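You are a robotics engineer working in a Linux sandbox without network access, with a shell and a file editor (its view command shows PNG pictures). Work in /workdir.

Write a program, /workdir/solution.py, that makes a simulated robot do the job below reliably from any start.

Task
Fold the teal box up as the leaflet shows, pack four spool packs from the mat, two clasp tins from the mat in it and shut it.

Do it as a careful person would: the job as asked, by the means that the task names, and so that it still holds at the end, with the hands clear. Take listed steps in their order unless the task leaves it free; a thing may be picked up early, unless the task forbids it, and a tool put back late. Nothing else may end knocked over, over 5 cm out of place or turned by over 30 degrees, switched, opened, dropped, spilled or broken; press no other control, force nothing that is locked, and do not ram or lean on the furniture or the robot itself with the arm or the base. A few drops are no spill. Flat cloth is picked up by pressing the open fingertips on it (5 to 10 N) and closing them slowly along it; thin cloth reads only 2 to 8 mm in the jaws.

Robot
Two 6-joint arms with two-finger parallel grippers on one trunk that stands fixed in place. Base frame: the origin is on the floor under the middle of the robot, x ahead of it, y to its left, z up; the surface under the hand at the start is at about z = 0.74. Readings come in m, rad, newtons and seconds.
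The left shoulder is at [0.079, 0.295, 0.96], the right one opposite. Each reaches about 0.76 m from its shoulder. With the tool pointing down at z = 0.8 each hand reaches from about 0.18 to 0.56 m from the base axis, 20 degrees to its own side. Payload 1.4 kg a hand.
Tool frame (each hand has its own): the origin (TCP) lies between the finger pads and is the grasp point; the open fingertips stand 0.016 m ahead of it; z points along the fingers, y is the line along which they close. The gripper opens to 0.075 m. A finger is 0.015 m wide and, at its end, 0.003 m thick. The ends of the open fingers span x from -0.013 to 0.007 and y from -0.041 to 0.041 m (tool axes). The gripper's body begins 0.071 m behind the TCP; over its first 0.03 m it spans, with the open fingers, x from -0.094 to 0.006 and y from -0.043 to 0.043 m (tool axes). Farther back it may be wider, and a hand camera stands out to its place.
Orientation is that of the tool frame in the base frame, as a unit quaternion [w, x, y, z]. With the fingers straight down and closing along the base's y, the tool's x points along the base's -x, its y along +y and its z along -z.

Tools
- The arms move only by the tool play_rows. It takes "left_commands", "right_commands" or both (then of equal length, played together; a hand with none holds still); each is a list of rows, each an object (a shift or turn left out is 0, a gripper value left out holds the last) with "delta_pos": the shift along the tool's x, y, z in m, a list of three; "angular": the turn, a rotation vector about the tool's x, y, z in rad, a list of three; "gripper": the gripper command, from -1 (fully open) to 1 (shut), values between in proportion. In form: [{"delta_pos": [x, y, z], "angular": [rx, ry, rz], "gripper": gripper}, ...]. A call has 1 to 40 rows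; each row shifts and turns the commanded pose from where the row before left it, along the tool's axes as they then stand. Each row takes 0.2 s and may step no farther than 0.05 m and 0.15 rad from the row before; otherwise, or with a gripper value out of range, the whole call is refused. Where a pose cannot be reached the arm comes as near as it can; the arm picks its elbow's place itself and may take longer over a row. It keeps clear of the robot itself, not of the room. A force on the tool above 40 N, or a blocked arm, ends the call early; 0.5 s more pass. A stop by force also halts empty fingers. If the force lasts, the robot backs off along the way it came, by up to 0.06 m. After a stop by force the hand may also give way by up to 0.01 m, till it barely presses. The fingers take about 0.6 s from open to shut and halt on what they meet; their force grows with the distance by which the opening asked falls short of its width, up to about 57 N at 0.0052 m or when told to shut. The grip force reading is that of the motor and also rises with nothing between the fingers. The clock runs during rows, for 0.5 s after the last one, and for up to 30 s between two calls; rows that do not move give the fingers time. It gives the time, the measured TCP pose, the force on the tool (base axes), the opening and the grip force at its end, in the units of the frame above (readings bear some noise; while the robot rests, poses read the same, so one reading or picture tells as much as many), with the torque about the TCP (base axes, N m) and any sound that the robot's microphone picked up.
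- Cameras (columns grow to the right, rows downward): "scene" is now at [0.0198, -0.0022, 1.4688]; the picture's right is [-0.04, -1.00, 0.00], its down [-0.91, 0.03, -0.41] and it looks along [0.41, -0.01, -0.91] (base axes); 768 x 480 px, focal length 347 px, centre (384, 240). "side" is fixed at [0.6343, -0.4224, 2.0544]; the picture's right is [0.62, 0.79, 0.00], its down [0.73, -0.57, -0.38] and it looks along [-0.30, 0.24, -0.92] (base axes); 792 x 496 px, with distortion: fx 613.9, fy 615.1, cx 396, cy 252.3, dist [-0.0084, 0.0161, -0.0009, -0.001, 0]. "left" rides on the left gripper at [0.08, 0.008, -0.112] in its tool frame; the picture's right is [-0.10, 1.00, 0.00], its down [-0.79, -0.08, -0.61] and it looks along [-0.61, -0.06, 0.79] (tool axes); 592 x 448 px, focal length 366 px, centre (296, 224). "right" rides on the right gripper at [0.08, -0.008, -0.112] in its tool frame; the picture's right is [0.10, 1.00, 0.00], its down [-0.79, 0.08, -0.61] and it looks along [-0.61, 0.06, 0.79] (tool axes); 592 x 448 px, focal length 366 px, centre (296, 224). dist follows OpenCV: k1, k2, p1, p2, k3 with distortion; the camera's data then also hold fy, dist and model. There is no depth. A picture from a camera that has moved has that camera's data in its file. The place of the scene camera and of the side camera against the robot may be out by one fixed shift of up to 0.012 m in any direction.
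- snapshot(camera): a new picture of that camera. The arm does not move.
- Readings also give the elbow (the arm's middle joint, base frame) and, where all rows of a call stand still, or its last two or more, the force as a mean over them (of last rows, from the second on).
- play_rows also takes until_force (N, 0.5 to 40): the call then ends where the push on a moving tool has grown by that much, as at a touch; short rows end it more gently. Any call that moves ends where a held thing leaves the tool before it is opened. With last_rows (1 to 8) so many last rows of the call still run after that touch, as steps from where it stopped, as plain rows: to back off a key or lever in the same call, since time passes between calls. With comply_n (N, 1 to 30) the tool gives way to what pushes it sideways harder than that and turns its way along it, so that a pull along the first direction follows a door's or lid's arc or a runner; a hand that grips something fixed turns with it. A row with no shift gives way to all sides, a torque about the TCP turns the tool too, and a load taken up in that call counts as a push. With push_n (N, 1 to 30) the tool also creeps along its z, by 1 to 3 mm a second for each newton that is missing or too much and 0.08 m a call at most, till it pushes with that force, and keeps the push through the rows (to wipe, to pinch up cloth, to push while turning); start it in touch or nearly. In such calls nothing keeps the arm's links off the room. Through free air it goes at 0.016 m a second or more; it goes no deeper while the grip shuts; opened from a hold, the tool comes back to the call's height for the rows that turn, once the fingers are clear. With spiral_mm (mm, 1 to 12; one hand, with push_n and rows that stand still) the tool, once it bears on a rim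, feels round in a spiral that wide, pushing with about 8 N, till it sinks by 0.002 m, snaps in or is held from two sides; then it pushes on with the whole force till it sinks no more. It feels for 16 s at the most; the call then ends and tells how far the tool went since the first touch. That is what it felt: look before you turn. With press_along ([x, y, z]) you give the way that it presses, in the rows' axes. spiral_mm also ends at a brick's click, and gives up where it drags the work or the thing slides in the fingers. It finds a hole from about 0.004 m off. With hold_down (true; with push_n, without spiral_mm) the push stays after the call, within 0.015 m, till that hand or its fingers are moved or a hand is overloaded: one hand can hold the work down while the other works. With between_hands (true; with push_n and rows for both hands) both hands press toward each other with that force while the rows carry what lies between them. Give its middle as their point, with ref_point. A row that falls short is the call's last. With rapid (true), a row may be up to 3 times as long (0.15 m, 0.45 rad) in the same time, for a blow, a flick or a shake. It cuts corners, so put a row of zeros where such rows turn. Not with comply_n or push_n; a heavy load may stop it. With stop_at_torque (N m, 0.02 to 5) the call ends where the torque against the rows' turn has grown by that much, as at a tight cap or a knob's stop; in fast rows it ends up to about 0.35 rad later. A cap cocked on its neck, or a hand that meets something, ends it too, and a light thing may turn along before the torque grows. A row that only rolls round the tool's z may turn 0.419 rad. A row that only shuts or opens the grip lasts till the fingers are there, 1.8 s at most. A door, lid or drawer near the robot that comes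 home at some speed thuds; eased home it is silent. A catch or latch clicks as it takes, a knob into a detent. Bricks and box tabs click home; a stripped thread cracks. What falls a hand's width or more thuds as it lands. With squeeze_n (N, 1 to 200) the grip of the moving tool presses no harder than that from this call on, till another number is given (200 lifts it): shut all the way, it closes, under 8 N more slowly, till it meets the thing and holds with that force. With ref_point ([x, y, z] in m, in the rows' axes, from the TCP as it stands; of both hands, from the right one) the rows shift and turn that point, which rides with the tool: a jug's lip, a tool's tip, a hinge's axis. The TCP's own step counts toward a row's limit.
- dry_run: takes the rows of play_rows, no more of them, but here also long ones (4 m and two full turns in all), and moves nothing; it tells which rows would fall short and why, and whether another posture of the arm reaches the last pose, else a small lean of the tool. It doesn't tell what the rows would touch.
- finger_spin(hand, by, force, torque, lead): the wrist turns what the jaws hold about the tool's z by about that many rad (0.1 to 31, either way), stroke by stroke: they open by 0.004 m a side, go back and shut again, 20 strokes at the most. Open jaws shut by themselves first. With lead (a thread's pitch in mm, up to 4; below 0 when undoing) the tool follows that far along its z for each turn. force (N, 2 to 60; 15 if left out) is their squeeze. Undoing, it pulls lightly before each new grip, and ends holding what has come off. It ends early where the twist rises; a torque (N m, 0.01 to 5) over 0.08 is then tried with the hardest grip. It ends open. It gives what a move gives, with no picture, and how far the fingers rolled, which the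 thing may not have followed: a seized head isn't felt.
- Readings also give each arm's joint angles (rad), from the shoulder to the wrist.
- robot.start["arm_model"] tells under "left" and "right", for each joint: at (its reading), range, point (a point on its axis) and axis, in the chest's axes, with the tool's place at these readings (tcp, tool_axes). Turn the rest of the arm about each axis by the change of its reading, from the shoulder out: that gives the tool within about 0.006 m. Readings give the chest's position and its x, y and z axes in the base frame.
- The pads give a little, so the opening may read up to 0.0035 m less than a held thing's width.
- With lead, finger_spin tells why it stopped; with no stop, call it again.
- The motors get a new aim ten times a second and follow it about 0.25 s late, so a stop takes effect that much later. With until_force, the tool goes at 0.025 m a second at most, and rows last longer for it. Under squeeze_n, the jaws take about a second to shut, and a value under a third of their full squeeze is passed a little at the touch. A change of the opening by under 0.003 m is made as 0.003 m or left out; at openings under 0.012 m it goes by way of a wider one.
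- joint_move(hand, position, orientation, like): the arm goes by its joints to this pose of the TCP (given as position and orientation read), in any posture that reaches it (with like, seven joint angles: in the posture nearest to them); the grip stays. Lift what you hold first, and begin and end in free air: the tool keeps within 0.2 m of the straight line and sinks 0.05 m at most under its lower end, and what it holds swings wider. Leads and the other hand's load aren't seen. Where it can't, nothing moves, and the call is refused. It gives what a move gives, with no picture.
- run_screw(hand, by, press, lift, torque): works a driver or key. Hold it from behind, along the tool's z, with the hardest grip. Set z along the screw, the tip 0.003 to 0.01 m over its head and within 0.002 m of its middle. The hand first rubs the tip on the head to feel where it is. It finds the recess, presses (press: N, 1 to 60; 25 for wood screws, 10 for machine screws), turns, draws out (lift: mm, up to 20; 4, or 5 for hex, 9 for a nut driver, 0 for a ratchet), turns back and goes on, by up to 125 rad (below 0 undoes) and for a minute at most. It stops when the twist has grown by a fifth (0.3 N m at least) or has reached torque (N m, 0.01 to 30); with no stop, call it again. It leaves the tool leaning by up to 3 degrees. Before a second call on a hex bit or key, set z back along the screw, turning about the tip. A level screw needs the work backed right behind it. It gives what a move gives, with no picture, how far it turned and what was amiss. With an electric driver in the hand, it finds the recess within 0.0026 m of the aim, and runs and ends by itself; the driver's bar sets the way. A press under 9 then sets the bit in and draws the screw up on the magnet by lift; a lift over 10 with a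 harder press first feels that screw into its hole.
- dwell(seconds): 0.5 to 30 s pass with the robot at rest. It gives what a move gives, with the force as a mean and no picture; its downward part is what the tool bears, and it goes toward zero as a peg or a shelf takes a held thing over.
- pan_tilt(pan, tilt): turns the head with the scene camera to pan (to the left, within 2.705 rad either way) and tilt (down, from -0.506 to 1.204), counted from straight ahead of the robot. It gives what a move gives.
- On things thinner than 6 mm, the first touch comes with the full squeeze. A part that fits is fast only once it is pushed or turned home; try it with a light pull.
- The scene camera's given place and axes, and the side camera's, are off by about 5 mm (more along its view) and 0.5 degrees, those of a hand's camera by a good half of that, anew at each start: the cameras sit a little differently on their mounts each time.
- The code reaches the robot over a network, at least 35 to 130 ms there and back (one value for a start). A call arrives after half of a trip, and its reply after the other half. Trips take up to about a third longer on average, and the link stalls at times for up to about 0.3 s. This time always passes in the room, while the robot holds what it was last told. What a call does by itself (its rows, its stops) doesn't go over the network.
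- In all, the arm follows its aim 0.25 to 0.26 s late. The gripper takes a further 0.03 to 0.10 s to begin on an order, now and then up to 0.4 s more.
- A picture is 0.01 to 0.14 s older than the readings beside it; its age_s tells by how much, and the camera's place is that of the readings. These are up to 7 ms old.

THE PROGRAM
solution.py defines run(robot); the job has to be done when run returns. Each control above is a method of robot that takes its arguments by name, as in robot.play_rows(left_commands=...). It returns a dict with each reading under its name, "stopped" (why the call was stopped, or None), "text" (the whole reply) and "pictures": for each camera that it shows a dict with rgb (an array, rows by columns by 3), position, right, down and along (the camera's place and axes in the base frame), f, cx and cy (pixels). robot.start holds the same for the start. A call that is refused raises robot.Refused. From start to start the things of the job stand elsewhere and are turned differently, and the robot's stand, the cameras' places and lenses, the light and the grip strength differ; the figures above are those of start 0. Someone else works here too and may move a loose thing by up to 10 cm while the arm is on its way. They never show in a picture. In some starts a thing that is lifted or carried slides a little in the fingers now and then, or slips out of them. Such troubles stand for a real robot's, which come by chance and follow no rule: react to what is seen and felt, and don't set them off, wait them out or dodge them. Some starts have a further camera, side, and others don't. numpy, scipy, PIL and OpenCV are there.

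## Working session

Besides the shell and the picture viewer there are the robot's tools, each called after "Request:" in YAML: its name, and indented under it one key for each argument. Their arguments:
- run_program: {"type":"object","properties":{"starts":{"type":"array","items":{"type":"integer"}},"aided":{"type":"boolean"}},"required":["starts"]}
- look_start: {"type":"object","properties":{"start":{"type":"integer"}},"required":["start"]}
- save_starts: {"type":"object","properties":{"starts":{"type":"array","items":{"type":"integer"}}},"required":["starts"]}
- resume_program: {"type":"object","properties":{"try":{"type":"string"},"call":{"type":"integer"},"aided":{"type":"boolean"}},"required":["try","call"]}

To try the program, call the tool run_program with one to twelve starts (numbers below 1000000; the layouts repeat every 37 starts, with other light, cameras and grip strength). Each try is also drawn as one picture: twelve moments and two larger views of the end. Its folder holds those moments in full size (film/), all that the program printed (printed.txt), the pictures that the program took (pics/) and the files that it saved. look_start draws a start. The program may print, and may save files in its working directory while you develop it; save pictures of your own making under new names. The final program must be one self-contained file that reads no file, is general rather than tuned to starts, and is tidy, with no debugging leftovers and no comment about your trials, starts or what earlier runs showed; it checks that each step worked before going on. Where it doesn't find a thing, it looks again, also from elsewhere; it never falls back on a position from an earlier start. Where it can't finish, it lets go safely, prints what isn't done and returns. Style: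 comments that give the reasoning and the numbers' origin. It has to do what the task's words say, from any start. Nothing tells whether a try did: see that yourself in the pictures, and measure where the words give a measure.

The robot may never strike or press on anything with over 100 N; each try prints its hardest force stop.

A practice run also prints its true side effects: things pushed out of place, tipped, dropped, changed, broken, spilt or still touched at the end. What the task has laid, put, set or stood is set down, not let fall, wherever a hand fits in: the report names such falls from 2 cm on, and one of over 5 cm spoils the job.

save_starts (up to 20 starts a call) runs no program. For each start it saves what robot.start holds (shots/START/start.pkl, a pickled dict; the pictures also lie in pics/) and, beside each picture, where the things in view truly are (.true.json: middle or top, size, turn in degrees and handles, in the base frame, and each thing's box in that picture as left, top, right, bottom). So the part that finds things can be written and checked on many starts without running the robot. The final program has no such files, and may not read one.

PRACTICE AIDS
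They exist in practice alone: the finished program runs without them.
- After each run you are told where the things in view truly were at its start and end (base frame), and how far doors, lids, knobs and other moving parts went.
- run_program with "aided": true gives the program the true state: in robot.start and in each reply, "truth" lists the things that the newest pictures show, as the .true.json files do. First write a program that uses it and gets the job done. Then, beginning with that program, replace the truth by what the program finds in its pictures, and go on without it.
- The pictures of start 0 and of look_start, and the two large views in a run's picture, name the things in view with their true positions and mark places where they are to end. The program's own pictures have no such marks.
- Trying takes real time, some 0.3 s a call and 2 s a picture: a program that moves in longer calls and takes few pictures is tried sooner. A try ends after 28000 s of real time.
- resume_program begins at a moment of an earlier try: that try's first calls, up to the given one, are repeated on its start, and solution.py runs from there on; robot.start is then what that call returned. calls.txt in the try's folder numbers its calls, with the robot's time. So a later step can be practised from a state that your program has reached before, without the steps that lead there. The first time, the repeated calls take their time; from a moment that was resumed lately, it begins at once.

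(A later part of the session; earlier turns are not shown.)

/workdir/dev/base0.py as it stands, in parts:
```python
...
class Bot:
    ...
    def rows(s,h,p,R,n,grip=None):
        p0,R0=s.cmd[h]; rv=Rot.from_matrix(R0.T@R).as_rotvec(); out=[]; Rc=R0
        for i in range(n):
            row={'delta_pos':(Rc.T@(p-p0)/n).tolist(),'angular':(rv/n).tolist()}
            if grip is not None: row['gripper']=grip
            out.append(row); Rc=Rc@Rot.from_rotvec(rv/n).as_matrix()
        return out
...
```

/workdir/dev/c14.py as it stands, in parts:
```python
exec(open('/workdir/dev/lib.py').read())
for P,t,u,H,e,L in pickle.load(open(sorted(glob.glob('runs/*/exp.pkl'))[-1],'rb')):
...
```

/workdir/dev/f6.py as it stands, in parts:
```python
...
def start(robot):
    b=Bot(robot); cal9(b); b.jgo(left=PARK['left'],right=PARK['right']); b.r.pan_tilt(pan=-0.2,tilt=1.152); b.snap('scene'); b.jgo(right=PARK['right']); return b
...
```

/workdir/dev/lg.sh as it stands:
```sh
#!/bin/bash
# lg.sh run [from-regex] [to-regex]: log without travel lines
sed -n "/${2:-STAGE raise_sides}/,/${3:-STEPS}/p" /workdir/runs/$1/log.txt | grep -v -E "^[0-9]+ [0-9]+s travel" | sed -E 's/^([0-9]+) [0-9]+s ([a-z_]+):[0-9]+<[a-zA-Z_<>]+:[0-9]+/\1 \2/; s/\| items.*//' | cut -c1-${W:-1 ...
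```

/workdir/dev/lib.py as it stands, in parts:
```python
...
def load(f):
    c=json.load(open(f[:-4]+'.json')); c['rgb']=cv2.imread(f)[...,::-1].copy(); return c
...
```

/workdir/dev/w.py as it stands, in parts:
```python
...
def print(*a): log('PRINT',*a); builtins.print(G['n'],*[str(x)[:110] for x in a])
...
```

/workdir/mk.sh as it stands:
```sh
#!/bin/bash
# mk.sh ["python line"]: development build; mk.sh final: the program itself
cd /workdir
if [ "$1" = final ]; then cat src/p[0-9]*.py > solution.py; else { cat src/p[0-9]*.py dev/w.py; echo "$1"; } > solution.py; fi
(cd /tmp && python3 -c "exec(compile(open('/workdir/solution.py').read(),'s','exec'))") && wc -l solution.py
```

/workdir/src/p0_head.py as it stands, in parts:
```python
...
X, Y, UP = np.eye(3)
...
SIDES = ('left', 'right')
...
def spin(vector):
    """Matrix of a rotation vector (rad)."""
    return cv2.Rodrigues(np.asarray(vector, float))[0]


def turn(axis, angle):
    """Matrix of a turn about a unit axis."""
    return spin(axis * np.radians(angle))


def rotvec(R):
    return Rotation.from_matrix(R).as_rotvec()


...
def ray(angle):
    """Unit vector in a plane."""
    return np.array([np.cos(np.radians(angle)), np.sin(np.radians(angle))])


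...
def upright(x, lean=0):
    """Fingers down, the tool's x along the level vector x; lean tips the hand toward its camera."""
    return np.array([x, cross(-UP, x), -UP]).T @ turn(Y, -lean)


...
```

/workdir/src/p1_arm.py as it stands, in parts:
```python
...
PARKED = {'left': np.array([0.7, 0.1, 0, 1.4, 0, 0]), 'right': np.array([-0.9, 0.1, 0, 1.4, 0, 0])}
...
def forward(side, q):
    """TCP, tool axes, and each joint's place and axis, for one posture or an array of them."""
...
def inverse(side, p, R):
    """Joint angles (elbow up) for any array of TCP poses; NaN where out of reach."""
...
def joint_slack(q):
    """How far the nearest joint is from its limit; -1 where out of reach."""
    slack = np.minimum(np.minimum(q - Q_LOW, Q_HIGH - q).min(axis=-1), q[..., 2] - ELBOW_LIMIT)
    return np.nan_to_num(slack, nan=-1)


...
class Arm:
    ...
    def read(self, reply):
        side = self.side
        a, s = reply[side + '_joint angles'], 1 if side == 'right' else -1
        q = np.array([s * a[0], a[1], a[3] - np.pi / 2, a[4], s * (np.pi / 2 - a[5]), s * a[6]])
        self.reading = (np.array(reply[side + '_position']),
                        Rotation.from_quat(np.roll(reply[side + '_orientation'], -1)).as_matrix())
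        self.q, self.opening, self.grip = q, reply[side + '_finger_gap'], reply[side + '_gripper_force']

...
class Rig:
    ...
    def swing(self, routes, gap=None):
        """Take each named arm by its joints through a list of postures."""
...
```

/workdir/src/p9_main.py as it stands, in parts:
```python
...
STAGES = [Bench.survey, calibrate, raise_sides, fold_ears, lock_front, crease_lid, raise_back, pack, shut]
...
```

```bash
cd /workdir && W=230 dev/lg.sh 102_start9 "^762 LOOK" "^800 LOOK" | sed -E 's/fW=[0-9]+ nW=[0-9]+ ffe=[0-9]+ nfe=[0-9]+ fbe=[0-9]+ nbe=[0-9]+//' | cut -c1-150 | grep -v -E "brace|carry"
```

```text
762 LOOK [452 -111 -3]  FW=90 wt=87 iw=8 | err [1 0 0] wt=10 iw=-93 
STEP inner wall m=2.68 s=0.85 l-1,20/r-1,24 FW=90 wt=84 iw=96
771 stroke L(-1 79 60) e(-1 -1 0) g75.0/0 F(-5 3 4) [448 -104 -3]  FW=90 wt=78 iw=101
772 stroke L(1 67 81) e(1 -10 12) g75.0/0 F(-1 3 -6) [448 -104 -3]  FW=90 wt=78 iw=101
773 stroke L(-2 65 73) e(-2 -0 1) g75.0/0 F(-8 8 3) [448 -104 -3]  FW=90 wt=78 iw=101
774 stroke L(-0 74 58) e(-0 -0 3) g46.4/1 F(-1 3 6) [449 -106 -4]  FW=90 wt=79 iw=100
775 stroke L(-3 70 46) e(-3 -1 -2) g46.4/1 F(-7 9 4) [449 -106 -4]  FW=90 wt=79 iw=100
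776 stroke L(-10 70 31) e(-10 -0 -11) g43.3/0 F(-5 6 4) [449 -106 -4]  FW=90 wt=79 iw=100
777 stroke L(-21 79 13) e(-21 10 -23) g40.7/1 F(-7 4 3) [449 -106 -4]  FW=90 wt=79 iw=100
778 stroke L(-13 82 15) e(-13 13 -16) g37.6/0 F(-8 6 2) [449 -106 -4]  FW=90 wt=80 iw=100
779 stroke L(-9 77 18) e(-9 5 -8) g31.7/0 F(-7 6 2) [449 -106 -4]  FW=90 wt=80 iw=100
781 squeeze_home L(-10 83 4) e(-10 11 -12) g28.6/0 F(-9 7 2) [451 -106 -4]  FW=90 wt=80 iw=100
782 squeeze_home L(-6 78 4) e(-6 7 -5) g28.6/0 F(-10 8 3) [452 -108 -4]  FW=90 wt=80 iw=100
783 squeeze_home L(-5 82 5) e(-5 0 -4) g21.3/0 F(-6 6 2) [452 -106 -4]  FW=90 wt=80 iw=100
784 squeeze_home L(-5 84 6) e(-5 -1 -3) g16.3/0 F(7 -8 0) [452 -105 -4]  FW=90 wt=80 iw=100
785 squeeze_home L(-4 83 6) e(-4 -4 -3) g12.3/0 F(8 -10 -1) [452 -105 -4]  FW=90 wt=80 iw=100
786 squeeze_home L(-3 84 6) e(-3 -4 -3) g9.5/3 F(8 -9 0) [453 -105 -4]  FW=90 wt=80 iw=100
787 squeeze_home L(-2 85 7) e(-2 -4 -2) g8.8/31 F(8 -10 0) [453 -104 -4]  FW=90 wt=80 iw=100
788 squeeze_home L(-2 85 7) e(-2 -4 -2) g8.8/31 F(8 -9 1) [453 -104 -4]  FW=90 wt=80 iw=100
789 squeeze_home L(-3 86 6) e(-3 -3 -3) g8.8/31 F(8 -10 -0) [453 -104 -4]  FW=90 wt=80 iw=100
790 squeeze_home L(-2 86 6) e(-2 -3 -3) g8.8/31 F(8 -8 1) [453 -104 -4]  FW=90 wt=80 iw=100
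791    ! None click, click
791 squeeze_home L(-2 85 7) e(-2 -3 -2) g9.2/25 F(-1 -0 -0) [454 -103 -4]  FW=90 wt=81 iw=99
792 squeeze_home L(-3 86 5) e(-3 -1 -4) g12.1/0 F(-6 6 3) [454 -103 -4]  FW=90 wt=81 iw=98
793 squeeze_home L(-3 86 7) e(-3 -3 -2) g8.8/34 F(7 -10 -0) [454 -103 -4]  FW=90 wt=81 iw=99
794 squeeze_home L(-3 87 6) e(-3 -3 -3) g8.8/34 F(8 -9 -0) [454 -103 -4]  FW=90 wt=81 iw=99
795 squeeze_home L(2 89 100) e(2 0 1) g64.7/0 F(-1 0 -4) [454 -106 -4]  FW=90 wt=81 iw=98
800 LOOK [457 -112 -3]  FW=90 wt=83 iw=96 | err [1 1 0] wt=2 iw=-2 
```

```bash
cd /workdir && ls runs/102_start9 runs/102_start9/pics | head -40; grep -c . runs/102_start9/calls.txt; sed -n 640,662p runs/102_start9/calls.txt | cut -c1-200
```

```text
runs/102_start9:
calls.txt
film
film.png
log.txt
look1005.pkl
look1019.pkl
look1034.pkl
look1043.pkl
look1052.pkl
look1061.pkl
look1070.pkl
look1079.pkl
look1088.pkl
look109.pkl
look1097.pkl
look1106.pkl
look1115.pkl
look1124.pkl
look1133.pkl
look1142.pkl
look1151.pkl
look1160.pkl
look1169.pkl
look1178.pkl
look1187.pkl
look1196.pkl
look120.pkl
look1205.pkl
look1214.pkl
look1223.pkl
look1232.pkl
look1241.pkl
look1250.pkl
look1259.pkl
look1268.pkl
look1277.pkl
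look1286.pkl
look1295.pkl
look130.pkl
1348
640 1684.4 s play_rows
641 1685.8 s play_rows
642 1687.2 s play_rows
643 1693.5 s play_rows
644 1694.8 s play_rows
645 1696.3 s play_rows
646 1698.2 s play_rows
647 1699.6 s play_rows
648 1701.0 s play_rows
649 1702.5 s play_rows
650 1703.8 s play_rows
651 1705.2 s play_rows
652 1706.7 s play_rows
653 1708.0 s play_rows
654 1709.4 s play_rows
655 1710.8 s play_rows
656 1712.3 s play_rows
657 1713.7 s play_rows
658 1715.1 s play_rows
659 1716.5 s play_rows
660 1720.7 s play_rows
661 1727.1 s play_rows
662 1727.9 s joint_move
```

```bash
cd /workdir && W=230 dev/lg.sh 102_start9 "^714 LOOK" "^762 LOOK" | sed -E 's/fW=[0-9]+ nW=[0-9]+ ffe=[0-9]+ nfe=[0-9]+ fbe=[0-9]+ nbe=[0-9]+//' | cut -c1-150 | grep -v -E "brace|carry"
```

```text
714 LOOK [448 -113 -2]  FW=90 wt=91 | err [1 1 -0] wt=22 iw=-108 
STEP inner wall m=2.68 s=0.85 l-1,20/r-1,24 FW=90 wt=84 iw=96
723 stroke L(0 80 62) e(0 0 1) g75.0/0 F(-7 5 4) [443 -106 -2]  FW=90 wt=70 iw=109
724 stroke L(3 67 80) e(3 -10 11) g75.0/0 F(-0 3 -6) [443 -106 -2]  FW=90 wt=70 iw=109
725 stroke L(-1 66 74) e(-1 0 2) g75.0/0 F(-6 8 4) [443 -106 -2]  FW=90 wt=70 iw=109
726 stroke L(-1 74 59) e(-1 -0 3) g46.9/1 F(1 4 5) [444 -108 -3]  FW=90 wt=70 iw=109
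727 stroke L(-3 71 46) e(-3 -1 -2) g46.6/1 F(-6 8 4) [444 -108 -3]  FW=90 wt=70 iw=109
728 stroke L(-16 70 28) e(-16 -1 -14) g43.8/0 F(-5 4 2) [444 -108 -3]  FW=90 wt=70 iw=108
729 stroke L(-17 81 16) e(-17 11 -21) g40.9/1 F(-5 3 2) [444 -108 -3]  FW=90 wt=70 iw=108
730 stroke L(-11 83 16) e(-11 13 -15) g37.8/1 F(-8 6 2) [444 -108 -3]  FW=90 wt=70 iw=108
731 stroke L(-7 79 18) e(-7 7 -9) g30.8/0 F(-8 7 4) [444 -108 -3]  FW=90 wt=70 iw=108
733 squeeze_home L(-9 85 4) e(-9 12 -11) g27.9/0 F(-8 6 3) [446 -108 -3]  FW=90 wt=70 iw=108
734 squeeze_home L(-7 78 4) e(-7 6 -5) g27.9/0 F(-8 9 3) [446 -110 -3]  FW=90 wt=70 iw=108
735 squeeze_home L(-5 79 5) e(-5 -3 -4) g20.9/0 F(-8 9 2) [447 -110 -3]  FW=90 wt=70 iw=108
736 squeeze_home L(-4 79 7) e(-4 -5 -2) g16.1/0 F(7 -8 0) [447 -109 -3]  FW=90 wt=70 iw=108
737 squeeze_home L(-4 81 6) e(-4 -5 -3) g12.1/1 F(9 -10 -1) [447 -110 -3]  FW=90 wt=70 iw=108
738 squeeze_home L(-3 81 6) e(-3 -6 -3) g10.1/9 F(7 -8 -0) [447 -110 -3]  FW=90 wt=69 iw=109
739 squeeze_home L(-3 83 6) e(-3 -6 -3) g8.8/24 F(8 -9 -1) [448 -109 -3]  FW=90 wt=70 iw=110
740 squeeze_home L(-3 83 6) e(-3 -5 -3) g8.8/23 F(7 -9 -0) [448 -108 -3]  FW=90 wt=70 iw=110
741 squeeze_home L(-3 83 6) e(-3 -5 -3) g8.8/25 F(8 -8 0) [448 -107 -3]  FW=90 wt=70 iw=110
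742 squeeze_home L(-3 84 6) e(-3 -4 -3) g8.8/24 F(7 -8 -1) [448 -107 -3]  FW=90 wt=70 iw=110
743 squeeze_home L(-2 85 6) e(-2 -2 -3) g8.8/19 F(-4 3 0) [448 -106 -3]  FW=90 wt=70 iw=110
744 squeeze_home L(-4 86 5) e(-4 0 -4) g11.9/0 F(-4 3 3) [448 -104 -3]  FW=90 wt=70 iw=108
745 squeeze_home L(-4 86 6) e(-4 -2 -3) g8.6/35 F(8 -8 -0) [448 -105 -3]  FW=90 wt=70 iw=110
746 squeeze_home L(-4 86 6) e(-4 -2 -3) g8.6/35 F(7 -9 -0) [448 -105 -3]  FW=90 wt=70 iw=110
747 squeeze_home L(-3 87 7) e(-3 -1 -2) g8.6/36 F(7 -8 -1) [448 -105 -3]  FW=90 wt=70 iw=110
748 squeeze_home L(-3 87 5) e(-3 -0 -4) g8.8/20 F(-7 5 -0) [448 -104 -3]  FW=90 wt=70 iw=110
749 squeeze_home L(-4 88 5) e(-4 2 -4) g11.9/0 F(-9 9 2) [448 -104 -3]  FW=90 wt=75 iw=104
750 squeeze_home L(-4 88 6) e(-4 -0 -3) g8.8/26 F(7 -11 0) [448 -104 -3]  FW=90 wt=76 iw=104
751 squeeze_home L(-5 88 6) e(-5 0 -3) g8.4/53 F(9 -9 0) [448 -104 -3]  FW=90 wt=76 iw=104
752 squeeze_home L(-4 89 6) e(-4 1 -3) g8.8/23 F(6 -6 -0) [449 -103 -3]  FW=90 wt=76 iw=104
753 squeeze_home L(-4 89 5) e(-4 2 -4) g8.8/26 F(-4 2 1) [449 -103 -3]  FW=90 wt=77 iw=103
754 squeeze_home L(-4 88 5) e(-4 3 -4) g12.8/0 F(-8 8 3) [449 -102 -3]  FW=90 wt=77 iw=102
755 squeeze_home L(-4 88 7) e(-4 -0 -2) g8.6/35 F(8 -9 -1) [449 -103 -3]  FW=90 wt=78 iw=103
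756 squeeze_home L(-4 89 6) e(-4 0 -3) g8.6/35 F(7 -6 0) [449 -103 -3]  FW=90 wt=78 iw=103
757 squeeze_home L(0 89 98) e(0 1 -1) g65.1/0 F(0 0 -4) [449 -104 -3]  FW=90 wt=78 iw=101
762 LOOK [452 -111 -3]  FW=90 wt=87 iw=8 | err [1 0 0] wt=10 iw=-93 
```

```bash
cd /workdir && grep -B6 -A1 "back_off" runs/102_start0/log.txt | head -20 | cut -c1-200; W=200 dev/lg.sh 102_start9 "^911 LOOK" "^935 LOOK" | cut -c1-130; sed -n '/^911 LOOK/,/^926 LOOK/p' runs/102_start9/log.txt | grep travel | cut -c1-150
```

```text
43 110s travel:994<calibrate:1097 R(67 187 134) e(-0 -0 0) g0.0/43 F(-4 -15 -1) 
45 114s travel:994<calibrate:1097 R(-126 64 138) e(-0 -2 -0) g0.0/43 F(1 7 -0) 
47 118s travel:994<calibrate:1097 R(17 -159 142) e(0 -1 1) g0.0/43 F(2 3 3) 
49 122s travel:994<calibrate:1097 R(155 -101 92) e(-1 -2 -2) g0.0/42 F(-7 -0 3) 
51 126s travel:994<calibrate:1097 R(-55 102 91) e(-4 0 -4) g0.0/43 F(3 5 -4) 
55 134s travel:994<calibrate:1097 R(23 -217 130) e(-0 -0 0) g0.0/43 F(1 0 -0) 
56 136s back_off:1013<run:2301 R(23 -215 130) e(0 1 0) g30.1/0 F(1 -1 -0) [339 -163 -22] 
59 139s back_off:1013<run:2301 R(19 -218 134) e(-0 1 -0) g30.1/0 F(1 0 -1) [339 -163 -22] 
62 141s back_off:1013<run:2301 R(19 -219 134) e(0 0 0) g30.1/0 F(0 -1 0) [339 -163 -22] 
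PRINT Not done: right hand out of reach, approached as far as the arm can: row 23 (row 23: the arm would meet the robot's body; short by 0.009 m and 0.07 rad).
911 LOOK [477 -98 -17] fW=89 nW=90 ffe=89 nfe=90 fbe=90 nbe=88 FW=90 wt=86 iw=94 fl=64 fg=88 ng=23 | err [1 0 -0] wt=5 iw=-4 
STEP carry m=0.63 s=0.63 r-1,0 [283 -265 32] 
915 carry R(-99 1 33) e(-3 1 -0) g2.4/28 F(-4 -4 4) [474 -91 -17 T1] fW=89 nW=91 ffe=90 nfe=90 fbe=88 nbe=88 FW=90 wt=81 iw=98 fl=
918 carry R(-185 -252 36) e(-1 0 -0) g2.4/28 F(1 0 -0) [312 -239 24 T2] fW=89 nW=91 ffe=90 nfe=90 fbe=88 nbe=88 FW=90 wt=81 iw=98 
PRINT carry: right hand out of reach, approached as far as the arm can: row 26 (row 26: the arm would meet the robot's body; short
919 back_off R(-169 -241 40) e(15 11 4) g32.6/0 F(3 2 -1) [315 -238 24] fW=89 nW=91 ffe=90 nfe=90 fbe=88 nbe=88 FW=90 wt=81 iw=98 
920 back_off R(-186 -255 84) e(-0 -3 -2) g33.0/0 F(0 -2 -4) [316 -238 24] fW=89 nW=91 ffe=90 nfe=90 fbe=88 nbe=88 FW=90 wt=81 iw=9
921 back_off R(-186 -254 146) e(0 -2 1) g33.0/0 F(1 -2 -4) [316 -238 24] fW=89 nW=91 ffe=90 nfe=90 fbe=88 nbe=88 FW=90 wt=81 iw=98
926 LOOK [320 -246 24] fW=91 nW=89 ffe=89 nfe=90 fbe=88 nbe=92 FW=92 wt=86 iw=94 fl=65 fg=89 ng=20 | err [2 -1 0] fW=2 nW=-2 nbe=4
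STEP carry m=3.30 s=1.15 r+1,0 [283 -265 32] 
930 carry R(96 0 33) e(-1 0 -0) g2.4/27 F(-1 -1 4) [316 -239 24] fW=90 nW=91 ffe=90 nfe=90 fbe=88 nbe=88 FW=90 wt=81 iw=98 fl=63 f
931 carry R(60 10 35) e(6 -0 1) g2.4/27 F(7 -1 -2) [284 -253 31 T1] fW=90 nW=91 ffe=90 nfe=90 fbe=88 nbe=88 FW=90 wt=81 iw=98 fl=6
932 carry R(52 10 81) e(-2 -1 -1) g30.8/0 F(-1 0 -4) [284 -253 31] fW=90 nW=91 ffe=90 nfe=90 fbe=88 nbe=88 FW=90 wt=81 iw=98 fl=63
935 LOOK [289 -262 31] fW=93 nW=90 ffe=89 nfe=90 fbe=88 nbe=91 FW=92 wt=86 iw=94 fl=64 fg=90 ng=20 | err [2 -2 0] fW=3 nbe=3 FW=3 
912 2310s travel:994<come:1155 R(-98 1 77) e(-2 1 0) g37.4/0 F(-6 -8 0) 
922 2328s travel:994<park:1000 L(372 630 260) e(-1 -1 -1) g64.7/0 F(8 -1 3) 
924 2337s travel:994<park:1000 R(-196 -202 260) e(-1 1 -2) g33.0/0 F(0 8 -6) 
```

```bash
cd /workdir && sed -n 110,261p src/p6_plan.py; cat dev/x1.py | head -30; cat dev/lib.py
```

```text
    q = arm.rough(p, turns[:, None] @ np.array([aim.R for aim in aims]))
    margins, costs = joint_slack(q).min(axis=1) / 0.12, np.zeros(len(poses))
    within = margins > 0
    if within.any():
        balls = placed(np.vstack([aim.p + HULL[:, :3] @ aim.R.T for aim in aims]), poses[within])[0]
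        room = (bench.room(balls) - np.tile(HULL[:, 3], len(aims))).min(axis=1)
        margins[within] = np.minimum(margins[within], room / 0.015)
        # Fingertips that touch down or press need the table under them.
        feet = [tip for aim in aims for s in (-0.5, 0.5) for tip in [aim.p + aim.R[:, 1] * aim.gap * s]
                if tip[2] < 0.005 or aim.push[2] < -2.5]
        if feet:
            footing = bench.footing(placed(np.array(feet), poses[within])[0]).min(axis=1)
            margins[within] = np.minimum(margins[within], footing / 0.02)
    within, hard = margins > 0, [k for k, aim in enumerate(aims) if np.linalg.norm(aim.push[:3]) > 8]
    if within.any() and hard:
        pushes = np.array([aims[k].push for k in hard]).reshape(-1, 3) @ turns[within].transpose(0, 2, 1)
        share = strain(arm.side, q[within][:, hard] + arm.errors[:6], pushes.reshape(-1, len(hard), 6))[1].max(axis=1)
        costs[within] = np.clip(1.5 * (share - 0.9), 0, 0.8)
    return margins, costs


def box_margins(bench, poses):
    """The box has to lie on the table, clear of the mat, the items and the leaflet."""
    points = box_points(bench.box)
    corners = cv2.convexHull(points[:, :2].astype(np.float32))[:, 0]
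    rim = surface_grid(corners, 0.03)
    rim = placed(rim[[cv2.pointPolygonTest(corners, p[:2].tolist(), True) < 0.002 for p in rim]], poses)[0]
    weight = placed(points.mean(axis=0)[None], poses)[0][:, 0]
    return np.minimum(np.minimum(bench.room(rim), bench.from_mat(rim)).min(axis=1) / 0.015,
                      (weight[:, 0] - bench.edge - 0.035) / 0.02)


def arms_margin(one, other):
    """Of two arms' balls at the same moments; the robot keeps their commanded poses apart."""
    return min([apart(a, b) for own, others in zip(one, other) if own and others for a, b in zip(own, others)],
               default=1) / 0.02


def worth(margin):
    return np.minimum(margin, 1) + 0.15 * np.clip(margin - 1, 0, 1)


def pose_of(state):
    return np.array([state['x'], state['y'], state['yaw']])


def remoteness(poses, pose):
    """A degree of turn counts like 0.003 m."""
    return np.linalg.norm((poses - pose) * (1, 1, 0.003), axis=-1)


class Prospects:
    """How well a step can be done with the box at each of some poses; limits: the box's own margins."""

    def __init__(self, bench, step, poses, limits=9):
        self.bench, self.step, self.poses = bench, step, poses
        usual = [ways[0] for ways in step.ways]
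        keys = key_moments(rehearse(step, usual))
        self.parts = [[[script[k][role] for k in keys] for way in ways
                       for script in [rehearse(step, usual[:role] + [way] + usual[role + 1:])]]
                      for role, ways in enumerate(step.ways)]
        # ratings[cast][role][way] holds margins and costs; bounds leave out that the arms may be in each other's way.
        self.ratings, self.bounds = [[] for _ in step.casts], np.full((len(step.casts), len(poses)), np.inf)
        for cast, ratings, bound in zip(step.casts, self.ratings, self.bounds):
            for side, ways, part in zip(cast, step.ways, self.parts):
                rating, useful = np.zeros((len(ways), 2, len(poses))), bound > -1
                for way, aims, own in zip(ways, part, rating) if useful.any() else ():
                    own[:, useful] = rate_hand(bench, bench.arms[side], aims, poses[useful])
                    own[0] = np.minimum(own[0], limits)
                    own[1] += way.cost + self.grudge(side, way) * (not ratings)
                ratings.append(rating)
                merits = np.where(rating[:, 0] > 0, worth(rating[:, 0]) - rating[:, 1], -np.inf)
                bound[:] = np.minimum(bound, merits.max(axis=0))

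    def grudge(self, side, way):
        """Where the step has failed, it is better done another way, and in the end somewhere else."""
        return sum((remoteness(self.poses, miss.pose) < 0.05) * (0.3 if (miss.cast[0], miss.ways[0].flip) == (side, way.flip) else 0.1)
                   for name, miss in self.bench.misses if name == self.step.name)

    def bodies(self, side, aims, pose):
        """The arm's balls at each moment, as commanded and as it truly stands."""
        arm, frame, found = self.bench.arms[side], Frame(*pose), {None: None}
        for aim in aims:
            if aim and id(aim) not in found:
                p, R, _, push = frame.outward(aim)
                q = arm.rough(p, R)
                found[id(aim)] = arm_balls(side, q + strain(side, q, push)[0]), arm_balls(side, q + arm.errors[:6])
        return [found[aim and id(aim)] for aim in aims]

    def best(self, costs=0):
        """The best pose with cast and ways; costs go with the poses."""
        step, bounds = self.step, self.bounds - costs
        best = Choice(-np.inf, -9, None, None, None)
        for flat in np.argsort(-bounds.ravel())[:60]:
            c, n = divmod(flat, len(self.poses))
            if bounds[c, n] <= best.score + 0.02:
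                break
            cast, pose = step.casts[c], self.poses[n]
            ranked = [sorted(((margin, cost, w) for w, (margin, cost) in enumerate(rating[..., n]) if margin > 0),
                             key=lambda pick: pick[1] - worth(pick[0]))[:count]
                      for rating, count in zip(self.ratings[c], (3, 24))]
            bodies = [{w: self.bodies(side, part[w], pose) for *_, w in own}
                      for side, part, own in zip(cast, self.parts, ranked) if len(cast) > 1]
            for margins, own_costs, chosen in (zip(*picks) for picks in product(*ranked)):
                margin, cost = min(margins), sum(own_costs) + self.bounds[c, n] - bounds[c, n]
                if bodies and worth(margin) - cost > best.score:
                    margin = min(margin, arms_margin(*(own[w] for own, w in zip(bodies, chosen))))
                if margin > 0 and worth(margin) - cost > best.score:
                    best = Choice(worth(margin) - cost, margin, pose, cast, [own[w] for own, w in zip(step.ways, chosen)])
        return best


def destinations(bench):
    """Poses that the box may be slid to, their margins, and whether one slide takes it there."""
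    here = pose_of(bench.box)
    mover = slide(bench.box, here)
    yaws = np.arange(-64, 65, 8) if mover.name == 'carry' else here[2:]
    poses = np.vstack([here, *product(np.arange(bench.edge + 0.05, 0.6, 0.015), np.arange(-0.44, 0.03, 0.025), yaws)])
    room = box_margins(bench, poses)
    kept = np.r_[True, room[1:] > 0.3]
    poses, room = poses[kept], room[kept]
    # The way there has to be clear, and one grip has to reach both its ends.
    passing = np.min([box_margins(bench, here + (poses - here) * k) for k in (0.3, 0.6)], axis=0)
    grips = np.array([rate_hand(bench, bench.arms[side], [aim for aim, in rehearse(mover, [way])], poses)[0]
                      for side in SIDES for way in mover.ways[0]])
    direct = (np.minimum(grips, grips[:, :1]).max(axis=0) > 0.25) & (passing > min(room[0], 0.2) - 0.1)
    return poses[1:], room[1:], direct[1:]


def plan(bench, steps, may_move):
    """Gives the step to do now and how: one of these, or one that slides the box to a better place for one."""
    here = pose_of(bench.box)
    staying = sorted(((step, Prospects(bench, step, here[None]).best()) for step in steps), key=lambda pair: -pair[1].score)
    best = staying[0][1]
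    if best.score > 0.55 or not may_move:
        return staying[0]
    poses, room, direct = destinations(bench)
    for step, _ in staying if direct.any() else ():
        prospects = Prospects(bench, step, poses, room + 0.3)
        costs = 0.25 + 0.6 * remoteness(poses, here) + 0.3 * ~direct + abs(poses[:, 2]) / 800
        # A place that serves other steps as well saves a slide.
        good = np.argsort(costs - prospects.bounds.max(axis=0))[:200]
        for other in steps:
            if other is not step:
                costs[good] -= 0.1 * np.clip(Prospects(bench, other, poses[good]).bounds.max(axis=0) / 0.7, 0, 1)
        best = max(best, prospects.best(costs), key=lambda choice: choice.score)
        if best.score > 0.45:
            break
    if best is staying[0][1]:
        return staying[0]
    mover = slide(bench.box, poses[direct][remoteness(poses[direct], best.pose).argmin()])
    return mover, Prospects(bench, mover, here[None]).best()
def experiment(b):
    global strain
    arm=b.arms['right']; rig=b.rig; D=[]; old=strain
    def strain(side,q,push):
        w,s=old(side,q,push); return w*max(s,1),s
    for P,t,u,H in (((0.52,-0.5),0,0,0),((0.52,-0.5),20,0,0),((0.52,-0.5),40,0,0),((0.52,-0.5),20,0,0.3),((0.42,-0.52),-15,0,0),((0.42,-0.52),10,35,0),((0.42,-0.52),45,0,0.3),((0.27,-0.55),0,40,0),((0.27,-0.55),-35,0,0),((0.3,-0.58),45,0,0.3)):
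        P=np.r_[P,TABLE]; out=(P-SHOULDER['right'])*(1,1,0); out/=np.linalg.norm(out); ax=cross(out,UP)
        def aim(N,z=-0.004): return Aim(P+UP*z,turn(out,u)@turn(ax,t)@upright(ax),0,wrench(-UP*N-out*H*N))
        try:
            b.travel('right',arm.solve(aim(0,0.06)),0); rig.sync('right'); rig.go({'right':[aim(0,0.012)]}); rig.go({'right':[aim(0),aim(12)]},speed=0.004); L=[]
            for N in np.arange(13.5,40,1.5):
                L.append((N-1.5,arm.q_sent.copy(),arm.q.copy(),G['last']['right_wrist_force'],arm.commanded,arm.reading)); rig.go({'right':[aim(N)]})
        except Setback as e: log('STOP',e); D.append((P,t,u,H,str(e),L)); L=[]
        b.back_off()
    pickle.dump(D,open('exp.pkl','wb'))
STAGES[1:]=[experiment]
import glob,json,pickle,time,sys,os
for f in sorted(glob.glob('/workdir/src/p[0-8]*.py')): exec(compile(open(f).read(),f,'exec'))
np.set_printoptions(precision=3,suppress=True,linewidth=200)
def load(f):
    c=json.load(open(f[:-4]+'.json')); c['rgb']=cv2.imread(f)[...,::-1].copy(); return c
def overlay(v,state,z=2):
    im=v.part(v.rgb)[...,::-1].copy(); d=v.draw(box_faces(state)); k=v.part(v.known)
    m=(d-v.part(v.teal))*k; e=np.dstack([128-m*127,128-abs(m)*127,128+m*127])*(0.5+0.5*k[...,None])
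    return cv2.resize(np.hstack([im,e.astype(np.uint8)]),None,fx=z,fy=z,interpolation=cv2.INTER_NEAREST)
def montage(ims,cols,name='a'):
    h=max(i.shape[0] for i in ims); w=max(i.shape[1] for i in ims); ims=[np.pad(i,((0,h-i.shape[0]),(0,w-i.shape[1]),(0,0))) for i in ims]
    while len(ims)%cols: ims.append(ims[0]*0)
    cv2.imwrite(f'/workdir/view/{name}.png',np.vstack([np.hstack(ims[i:i+cols]) for i in range(0,len(ims),cols)]))
fmt=lambda s:' '.join(f"{k}={v*1000:.1f}" if k in 'xy' else f"{''.join(w[:2] for w in k.split())}={v:.1f}" for k,v in s.items())
def things(n):
    th={}
    for f in glob.glob(f'/workdir/shots/{n}/pics/*.true.json'):
        for t in json.load(open(f))['things']: th[t['name'],tuple(t.get('centre',t.get('top',[])))]=t
    return list(th.values())
def true_mat(T):
    m=[t for t in T if t['name']=='mat']
    if m: return m[0]
    P=np.array([t['centre'][:2] for t in T if t['name'] in('spool pack','clasp tin')]); d=np.linalg.svd(P-P.mean(0))[2][0]
    return {'centre':list(P.mean(0)),'yaw':bearing(d)+90,'size':[0.176,0.27]}
```

```bash
cd /workdir && grep -l dry_run dev/*.py; ls dev; grep -h -B8 -A8 dry_run $(grep -l dry_run dev/*.py | tail -1) | cut -c1-260 | head -50; python3 -c "
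import pickle;s=pickle.load(open('shots/0/start.pkl','rb'));print(s.keys());print(s['arm_model']['right'])"
```

```text
dev/e25.py
base0.py
c1.py
c10.py
c11.py
c12.py
c13.py
c14.py
c2.py
c3.py
c4.py
c5.py
c6.py
c7.py
c8.py
c9.py
d1.py
e1.py
e10.py
e11.py
e12.py
e13.py
e14.py
e15.py
e16.py
e17.py
e18.py
e19.py
e2.py
e20.py
e21.py
e22.py
e23.py
e24.py
e25.py
e26.py
e27.py
e28.py
e29.py
e3.py
e30.py
e31.py
e32.py
e33.py
e34.py
e35.py
e36.py
e37.py
e38.py
e39.py
e4.py
e40.py
e41.py
e42.py
e43.py
e44.py
e45.py
e46.py
e47.py
e5.py
e6.py
e7.py
e8.py
e9.py
f1.py
f10.py
f11.py
f12.py
f13.py
f14.py
f2.py
f3.py
f4.py
f5.py
f6.py
f7.py
f8.py
f9.py
furniture.pkl
geo.py
k0.py
kin.py
l1.py
l2.py
lg.sh
lib.py
m0.py
mock.py
mock2.py
mon.py
rect.py
sim.py
simall.sh
summ.py
t0.py
t1.py
t10.py
t11.py
t12.py
t13.py
t14.py
t2.py
t20.py
t21.py
t22.py
t3.py
t4.py
t5.py
t6.py
t7.py
t8.py
t9.py
v1.py
w.py
x1.py
        def rnd(side):
            la=rng.uniform(0,45); az=rng.uniform(20,160); R=expm(np.cross(UP,[np.cos(D(az)),side*np.sin(D(az)),0])*D(la))@Rz(D(rng.uniform(-110,110)-side*30))@DOWN; return R
        Rl,Rr=rnd(1),rnd(-1); az=D(rng.uniform(-165,-15)); d=np.array([np.cos(az),np.sin(az),0])
        P=[pl+d*r+UP*rng.uniform(0,0.0) for r in np.arange(0.20,0.0,-0.006)]
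        Q=[ik('right',p,Rr) for p in P]; ql=ik('left',pl,Rl)
        ok=lambda q:q is not None and (q>QLO).all() and (q<QHI).all() and q[2]>-1.1
        if not ok(ql) or not all(ok(q) for q in Q) or min(p[0] for p in P)<0.26: continue
        L=[(np.array([0.36,0.12,0.86]),Rl)]+[(pl,Rl)]*(len(P)+1); Rw=[(np.array([0.36,-0.25,0.86]),Rr),(P[0]+[0,-0.05,0],Rr)]+[(p,Rr) for p in P]
        r=robot.dry_run(left_commands=rows_to(b.L.cmd,L),right_commands=rows_to(b.R.cmd,Rw))
        out.append((pl,Rl,P,Rr,r['text']))
        if len(out)<4: print(r['text'][:500])
    pickle.dump(out,open('dry.pkl','wb')); print(len(out),time.time()-t0)
dict_keys(['stopped', 'text', 'clock', 'left_position', 'left_orientation', 'left_wrist_force', 'left_wrist_torque', 'left_finger_gap', 'left_gripper_force', 'left_joint angles', 'left_elbow', 'right_position', 'right_orientation', 'right_wrist_force', 'right_wrist_torque', 'right_finger_gap', 'right_gripper_force', 'right_joint angles', 'right_elbow', 'chest position', 'chest axes', 'head pan, tilt', 'pictures', 'arm_model'])
{'at': [0.57666, 0.32254, 0.0, 1.55945, 1.25105, 1.56783, 0.55746], 'range': [[-2.58309, 3.01942], [-1.53589, 2.05949], [0.0, 0.0], [0.03491, 3.05433], [-1.53589, 1.53589], [0.03491, 3.10669], [-2.05949, 2.05949]], 'point': [[0.06, -0.3, -0.0409], [0.0768, -0.2891, 0.0], [0.0768, -0.2891, 0.0], [0.1469, -0.2434, 0.2504], [0.3578, -0.1063, 0.2325], [0.3915, -0.0844, 0.1588], [0.3586, -0.1057, 0.1232]], 'axis': [[0.0, 0.0, 1.0], [-0.5453, 0.8383, 0.0], [0.0, 0.0, 0.0], [-0.5453, 0.8383, 0.0], [-0.5453, 0.8383, 0.0], [-0.8382, -0.5452, -0.0085], [0.0055, 0.0072, -1.0]], 'slides': [False, False, False, False, False, False, False], 'tcp': [0.3153, -0.1056, -0.0081], 'tool_axes': [[-0.9998, -0.0193, -0.0056], [-0.0193, 0.9998, 0.0071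], [0.0055, 0.0072, -1.0]]}
```

```bash
cd /workdir && cat > dev/x2.py <<'EOF'
def experiment(b):
    rng=np.random.default_rng(int(b.robot.start['left_position'][0]*1e4)); D=[]; t0=time.time()
    b.rig.swing({side:[PARKED[side]] for side in SIDES})
    while time.time()-t0<150:
        side=SIDES[rng.integers(2)]; s=1 if side=='left' else -1
        R=spin(np.r_[ray(rng.uniform(0,360)),0]*np.radians(rng.uniform(0,58)))@turn(UP,rng.uniform(0,360))@upright(-X)
        y=s*rng.uniform(-0.12,0.55); z=rng.uniform(0.76,0.92)
        P=np.array([(x,y,z) for x in np.arange(0.42,0.10,-0.009)])
        q=inverse(side,P,np.repeat(R[None],len(P),0)); ok=joint_slack(q)>0.02
        if ok.sum()<8: continue
        k=np.argmax(ok); n=k+np.argmin(np.r_[ok[k:],False]); P=P[k:n]; q=q[k:n]
        if len(P)<8 or forward(side,q[-1])[2][3:,0].min()>0.24 and P[-1,0]>0.28: continue
        W=[forward(side,PARKED[side]+(q[0]-PARKED[side])*f)[:2] for f in (0.25,0.5,0.75)]+[(p,R) for p in P]
        p0,R0=b.arms[side].commanded; rows=[]
        for p,R1 in W: rows.append({'delta_pos':(R0.T@(p-p0)).tolist(),'angular':rotvec(R0.T@R1).tolist()}); p0,R0=p,R1
        try: r=b.robot.dry_run(**{side+'_commands':rows})
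        except Exception as e: continue
        D.append((side,q,r['text']))
    pickle.dump(D,open('exp.pkl','wb')); print(len(D))
STAGES[:]=[experiment]
EOF
./mk.sh "$(cat dev/x2.py)"
```

```text
2324 solution.py
```

Request:
run_program:
  starts: [0]
  aided: true

```text
start 0: the program ran to its end; ended at 38 s after 263 calls; force stops 0; side effects: none; picture: runs/103_start0/film.png
truly, at the start (base frame, m): teal box middle [0.339, -0.163, 0.741], turned 158.0 degrees; spool pack middle [0.359, 0.207, 0.759], turned -101.0 degrees; teal box inside top [0.338, -0.165, 0.743], turned 158.0 degrees; spool pack middle [0.272, 0.22, 0.759], turned -95.0 degrees; spool pack middle [0.257, 0.127, 0.759], turned -104.0 degrees; spool pack middle [0.344, 0.114, 0.759], turned -93.0 degrees; clasp tin middle [0.431, 0.1, 0.756], turned -99.0 degrees; clasp tin middle [0.446, 0.193, 0.756], turned -99.0 degrees; teal box front wall middle [0.382, -0.059, 0.741], turned to -0.0 degrees (shut 90.0, open 0.0); teal box right side middle [0.225, -0.116, 0.741], turned to 0.0 degrees (shut 90.0, open 0.0); teal box right front ear middle [0.268, -0.013, 0.741], turned to -0.0 degrees (shut 90.0, open 0.0); teal box wall top middle [0.393, -0.031, 0.741], turned to -0.0 degrees (shut 90.0, open 0.0); teal box inner wall middle [0.404, -0.004, 0.741], turned to -0.0 degrees (shut 90.0, open 0.0); mat middle [0.352, 0.16, 0.742], turned -99.0 degrees; teal box back wall middle [0.296, -0.268, 0.741], turned to -0.0 degrees (shut 90.0, open 0.0); teal box right back ear middle [0.182, -0.221, 0.741], turned to 0.0 degrees (shut 90.0, open 0.0)
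truly, at the end (base frame, m): teal box middle [0.339, -0.163, 0.741], turned 158.0 degrees; spool pack middle [0.359, 0.207, 0.759], turned -101.0 degrees; teal box inside top [0.338, -0.165, 0.743], turned 158.0 degrees; spool pack middle [0.272, 0.22, 0.759], turned -95.0 degrees; spool pack middle [0.257, 0.127, 0.759], turned -104.0 degrees; spool pack middle [0.344, 0.114, 0.759], turned -93.0 degrees; clasp tin middle [0.431, 0.1, 0.756], turned -99.0 degrees; clasp tin middle [0.446, 0.193, 0.756], turned -99.0 degrees; teal box lid flap middle [0.215, -0.464, 0.741], turned to 0.0 degrees (shut 90.0, open 0.0); teal box lid middle [0.254, -0.368, 0.741], turned to -0.0 degrees (shut 90.0, open 0.0); teal box left lid wing middle [0.357, -0.414, 0.741], turned to 0.0 degrees (shut 90.0, open 0.0); teal box right lid wing middle [0.149, -0.328, 0.741], turned to 0.0 degrees (shut 90.0, open 0.0); teal box back wall middle [0.296, -0.268, 0.741], turned to -0.0 degrees (shut 90.0, open 0.0); teal box left back ear middle [0.41, -0.314, 0.741], turned to 0.0 degrees (shut 90.0, open 0.0); teal box right back ear middle [0.182, -0.221, 0.741], turned to 0.0 degrees (shut 90.0, open 0.0); mat middle [0.352, 0.16, 0.742], turned -99.0 degrees
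truly, parts that move: teal box front wall turns from 90 (shut) to 0 (open) degrees: -0 at the start, -0 to -0 on the way, -0 at the end; teal box right side turns from 90 (shut) to 0 (open) degrees: 0 at the start, 0 to 0 on the way, 0 at the end; teal box right front ear turns from 90 (shut) to 0 (open) degrees: -0 at the start, -0 to -0 on the way, -0 at the end; teal box wall top turns from 90 (shut) to 0 (open) degrees: -0 at the start, -0 to -0 on the way, -0 at the end; teal box inner wall turns from 90 (shut) to 0 (open) degrees: -0 at the start, -0 to -0 on the way, -0 at the end; teal box back wall turns from 90 (shut) to 0 (open) degrees: -0 at the start, -0 to -0 on the way, -0 at the end; teal box right back ear turns from 90 (shut) to 0 (open) degrees: 0 at the start, 0 to 0 on the way, 0 at the end; teal box lid flap turns from 90 (shut) to 0 (open) degrees: 0 at the start, 0 to 0 on the way, 0 at the end
263 262
263 DONE
|  150s
```

```bash
cd /workdir && cat > dev/c15.py <<'EOF'
exec(open('/workdir/dev/lib.py').read())
import re
D=pickle.load(open('/workdir/runs/103_start0/exp.pkl','rb'))
for s,q,t in D[:6]: print(s,len(q),t[:330].replace('\n',' | '))
from collections import Counter
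print(Counter(re.sub(r'[-0-9.]+','#',m) for _,_,t in D for m in re.findall(r'row \d+: ([^;)]*)',t)).most_common(8))
EOF
python3 dev/c15.py
```

```text
right 31 every row is in reach
left 36 left hand would fall short: row 20, 21, 22, 23, 24, 25, 26, 27, 28, 29, 30, 31, 32, 33, 34, 35, 36, 37, 38, 39 (row 20: the arm would meet the robot's body; short by 0.009 m and 0.0 rad; no clear posture reaches the last pose from here)
right 36 right hand would fall short: row 34, 35, 36, 37, 38, 39 (row 34: the arm would meet the robot's body; short by 0.01 m and 0.0 rad; no clear posture reaches the last pose from here; it does with the tool turned by [0.122, 0.332, -0.384] rad about the base axes)
left 24 every row is in reach
left 14 every row is in reach
left 34 left hand would fall short: row 28, 29, 30, 31, 32, 33, 34, 35, 36, 37 (row 28: the arm would meet the robot's body; short by 0.007 m and 0.0 rad; no clear posture reaches the last pose from here)
[("the arm would meet the robot's body", 209)]
```

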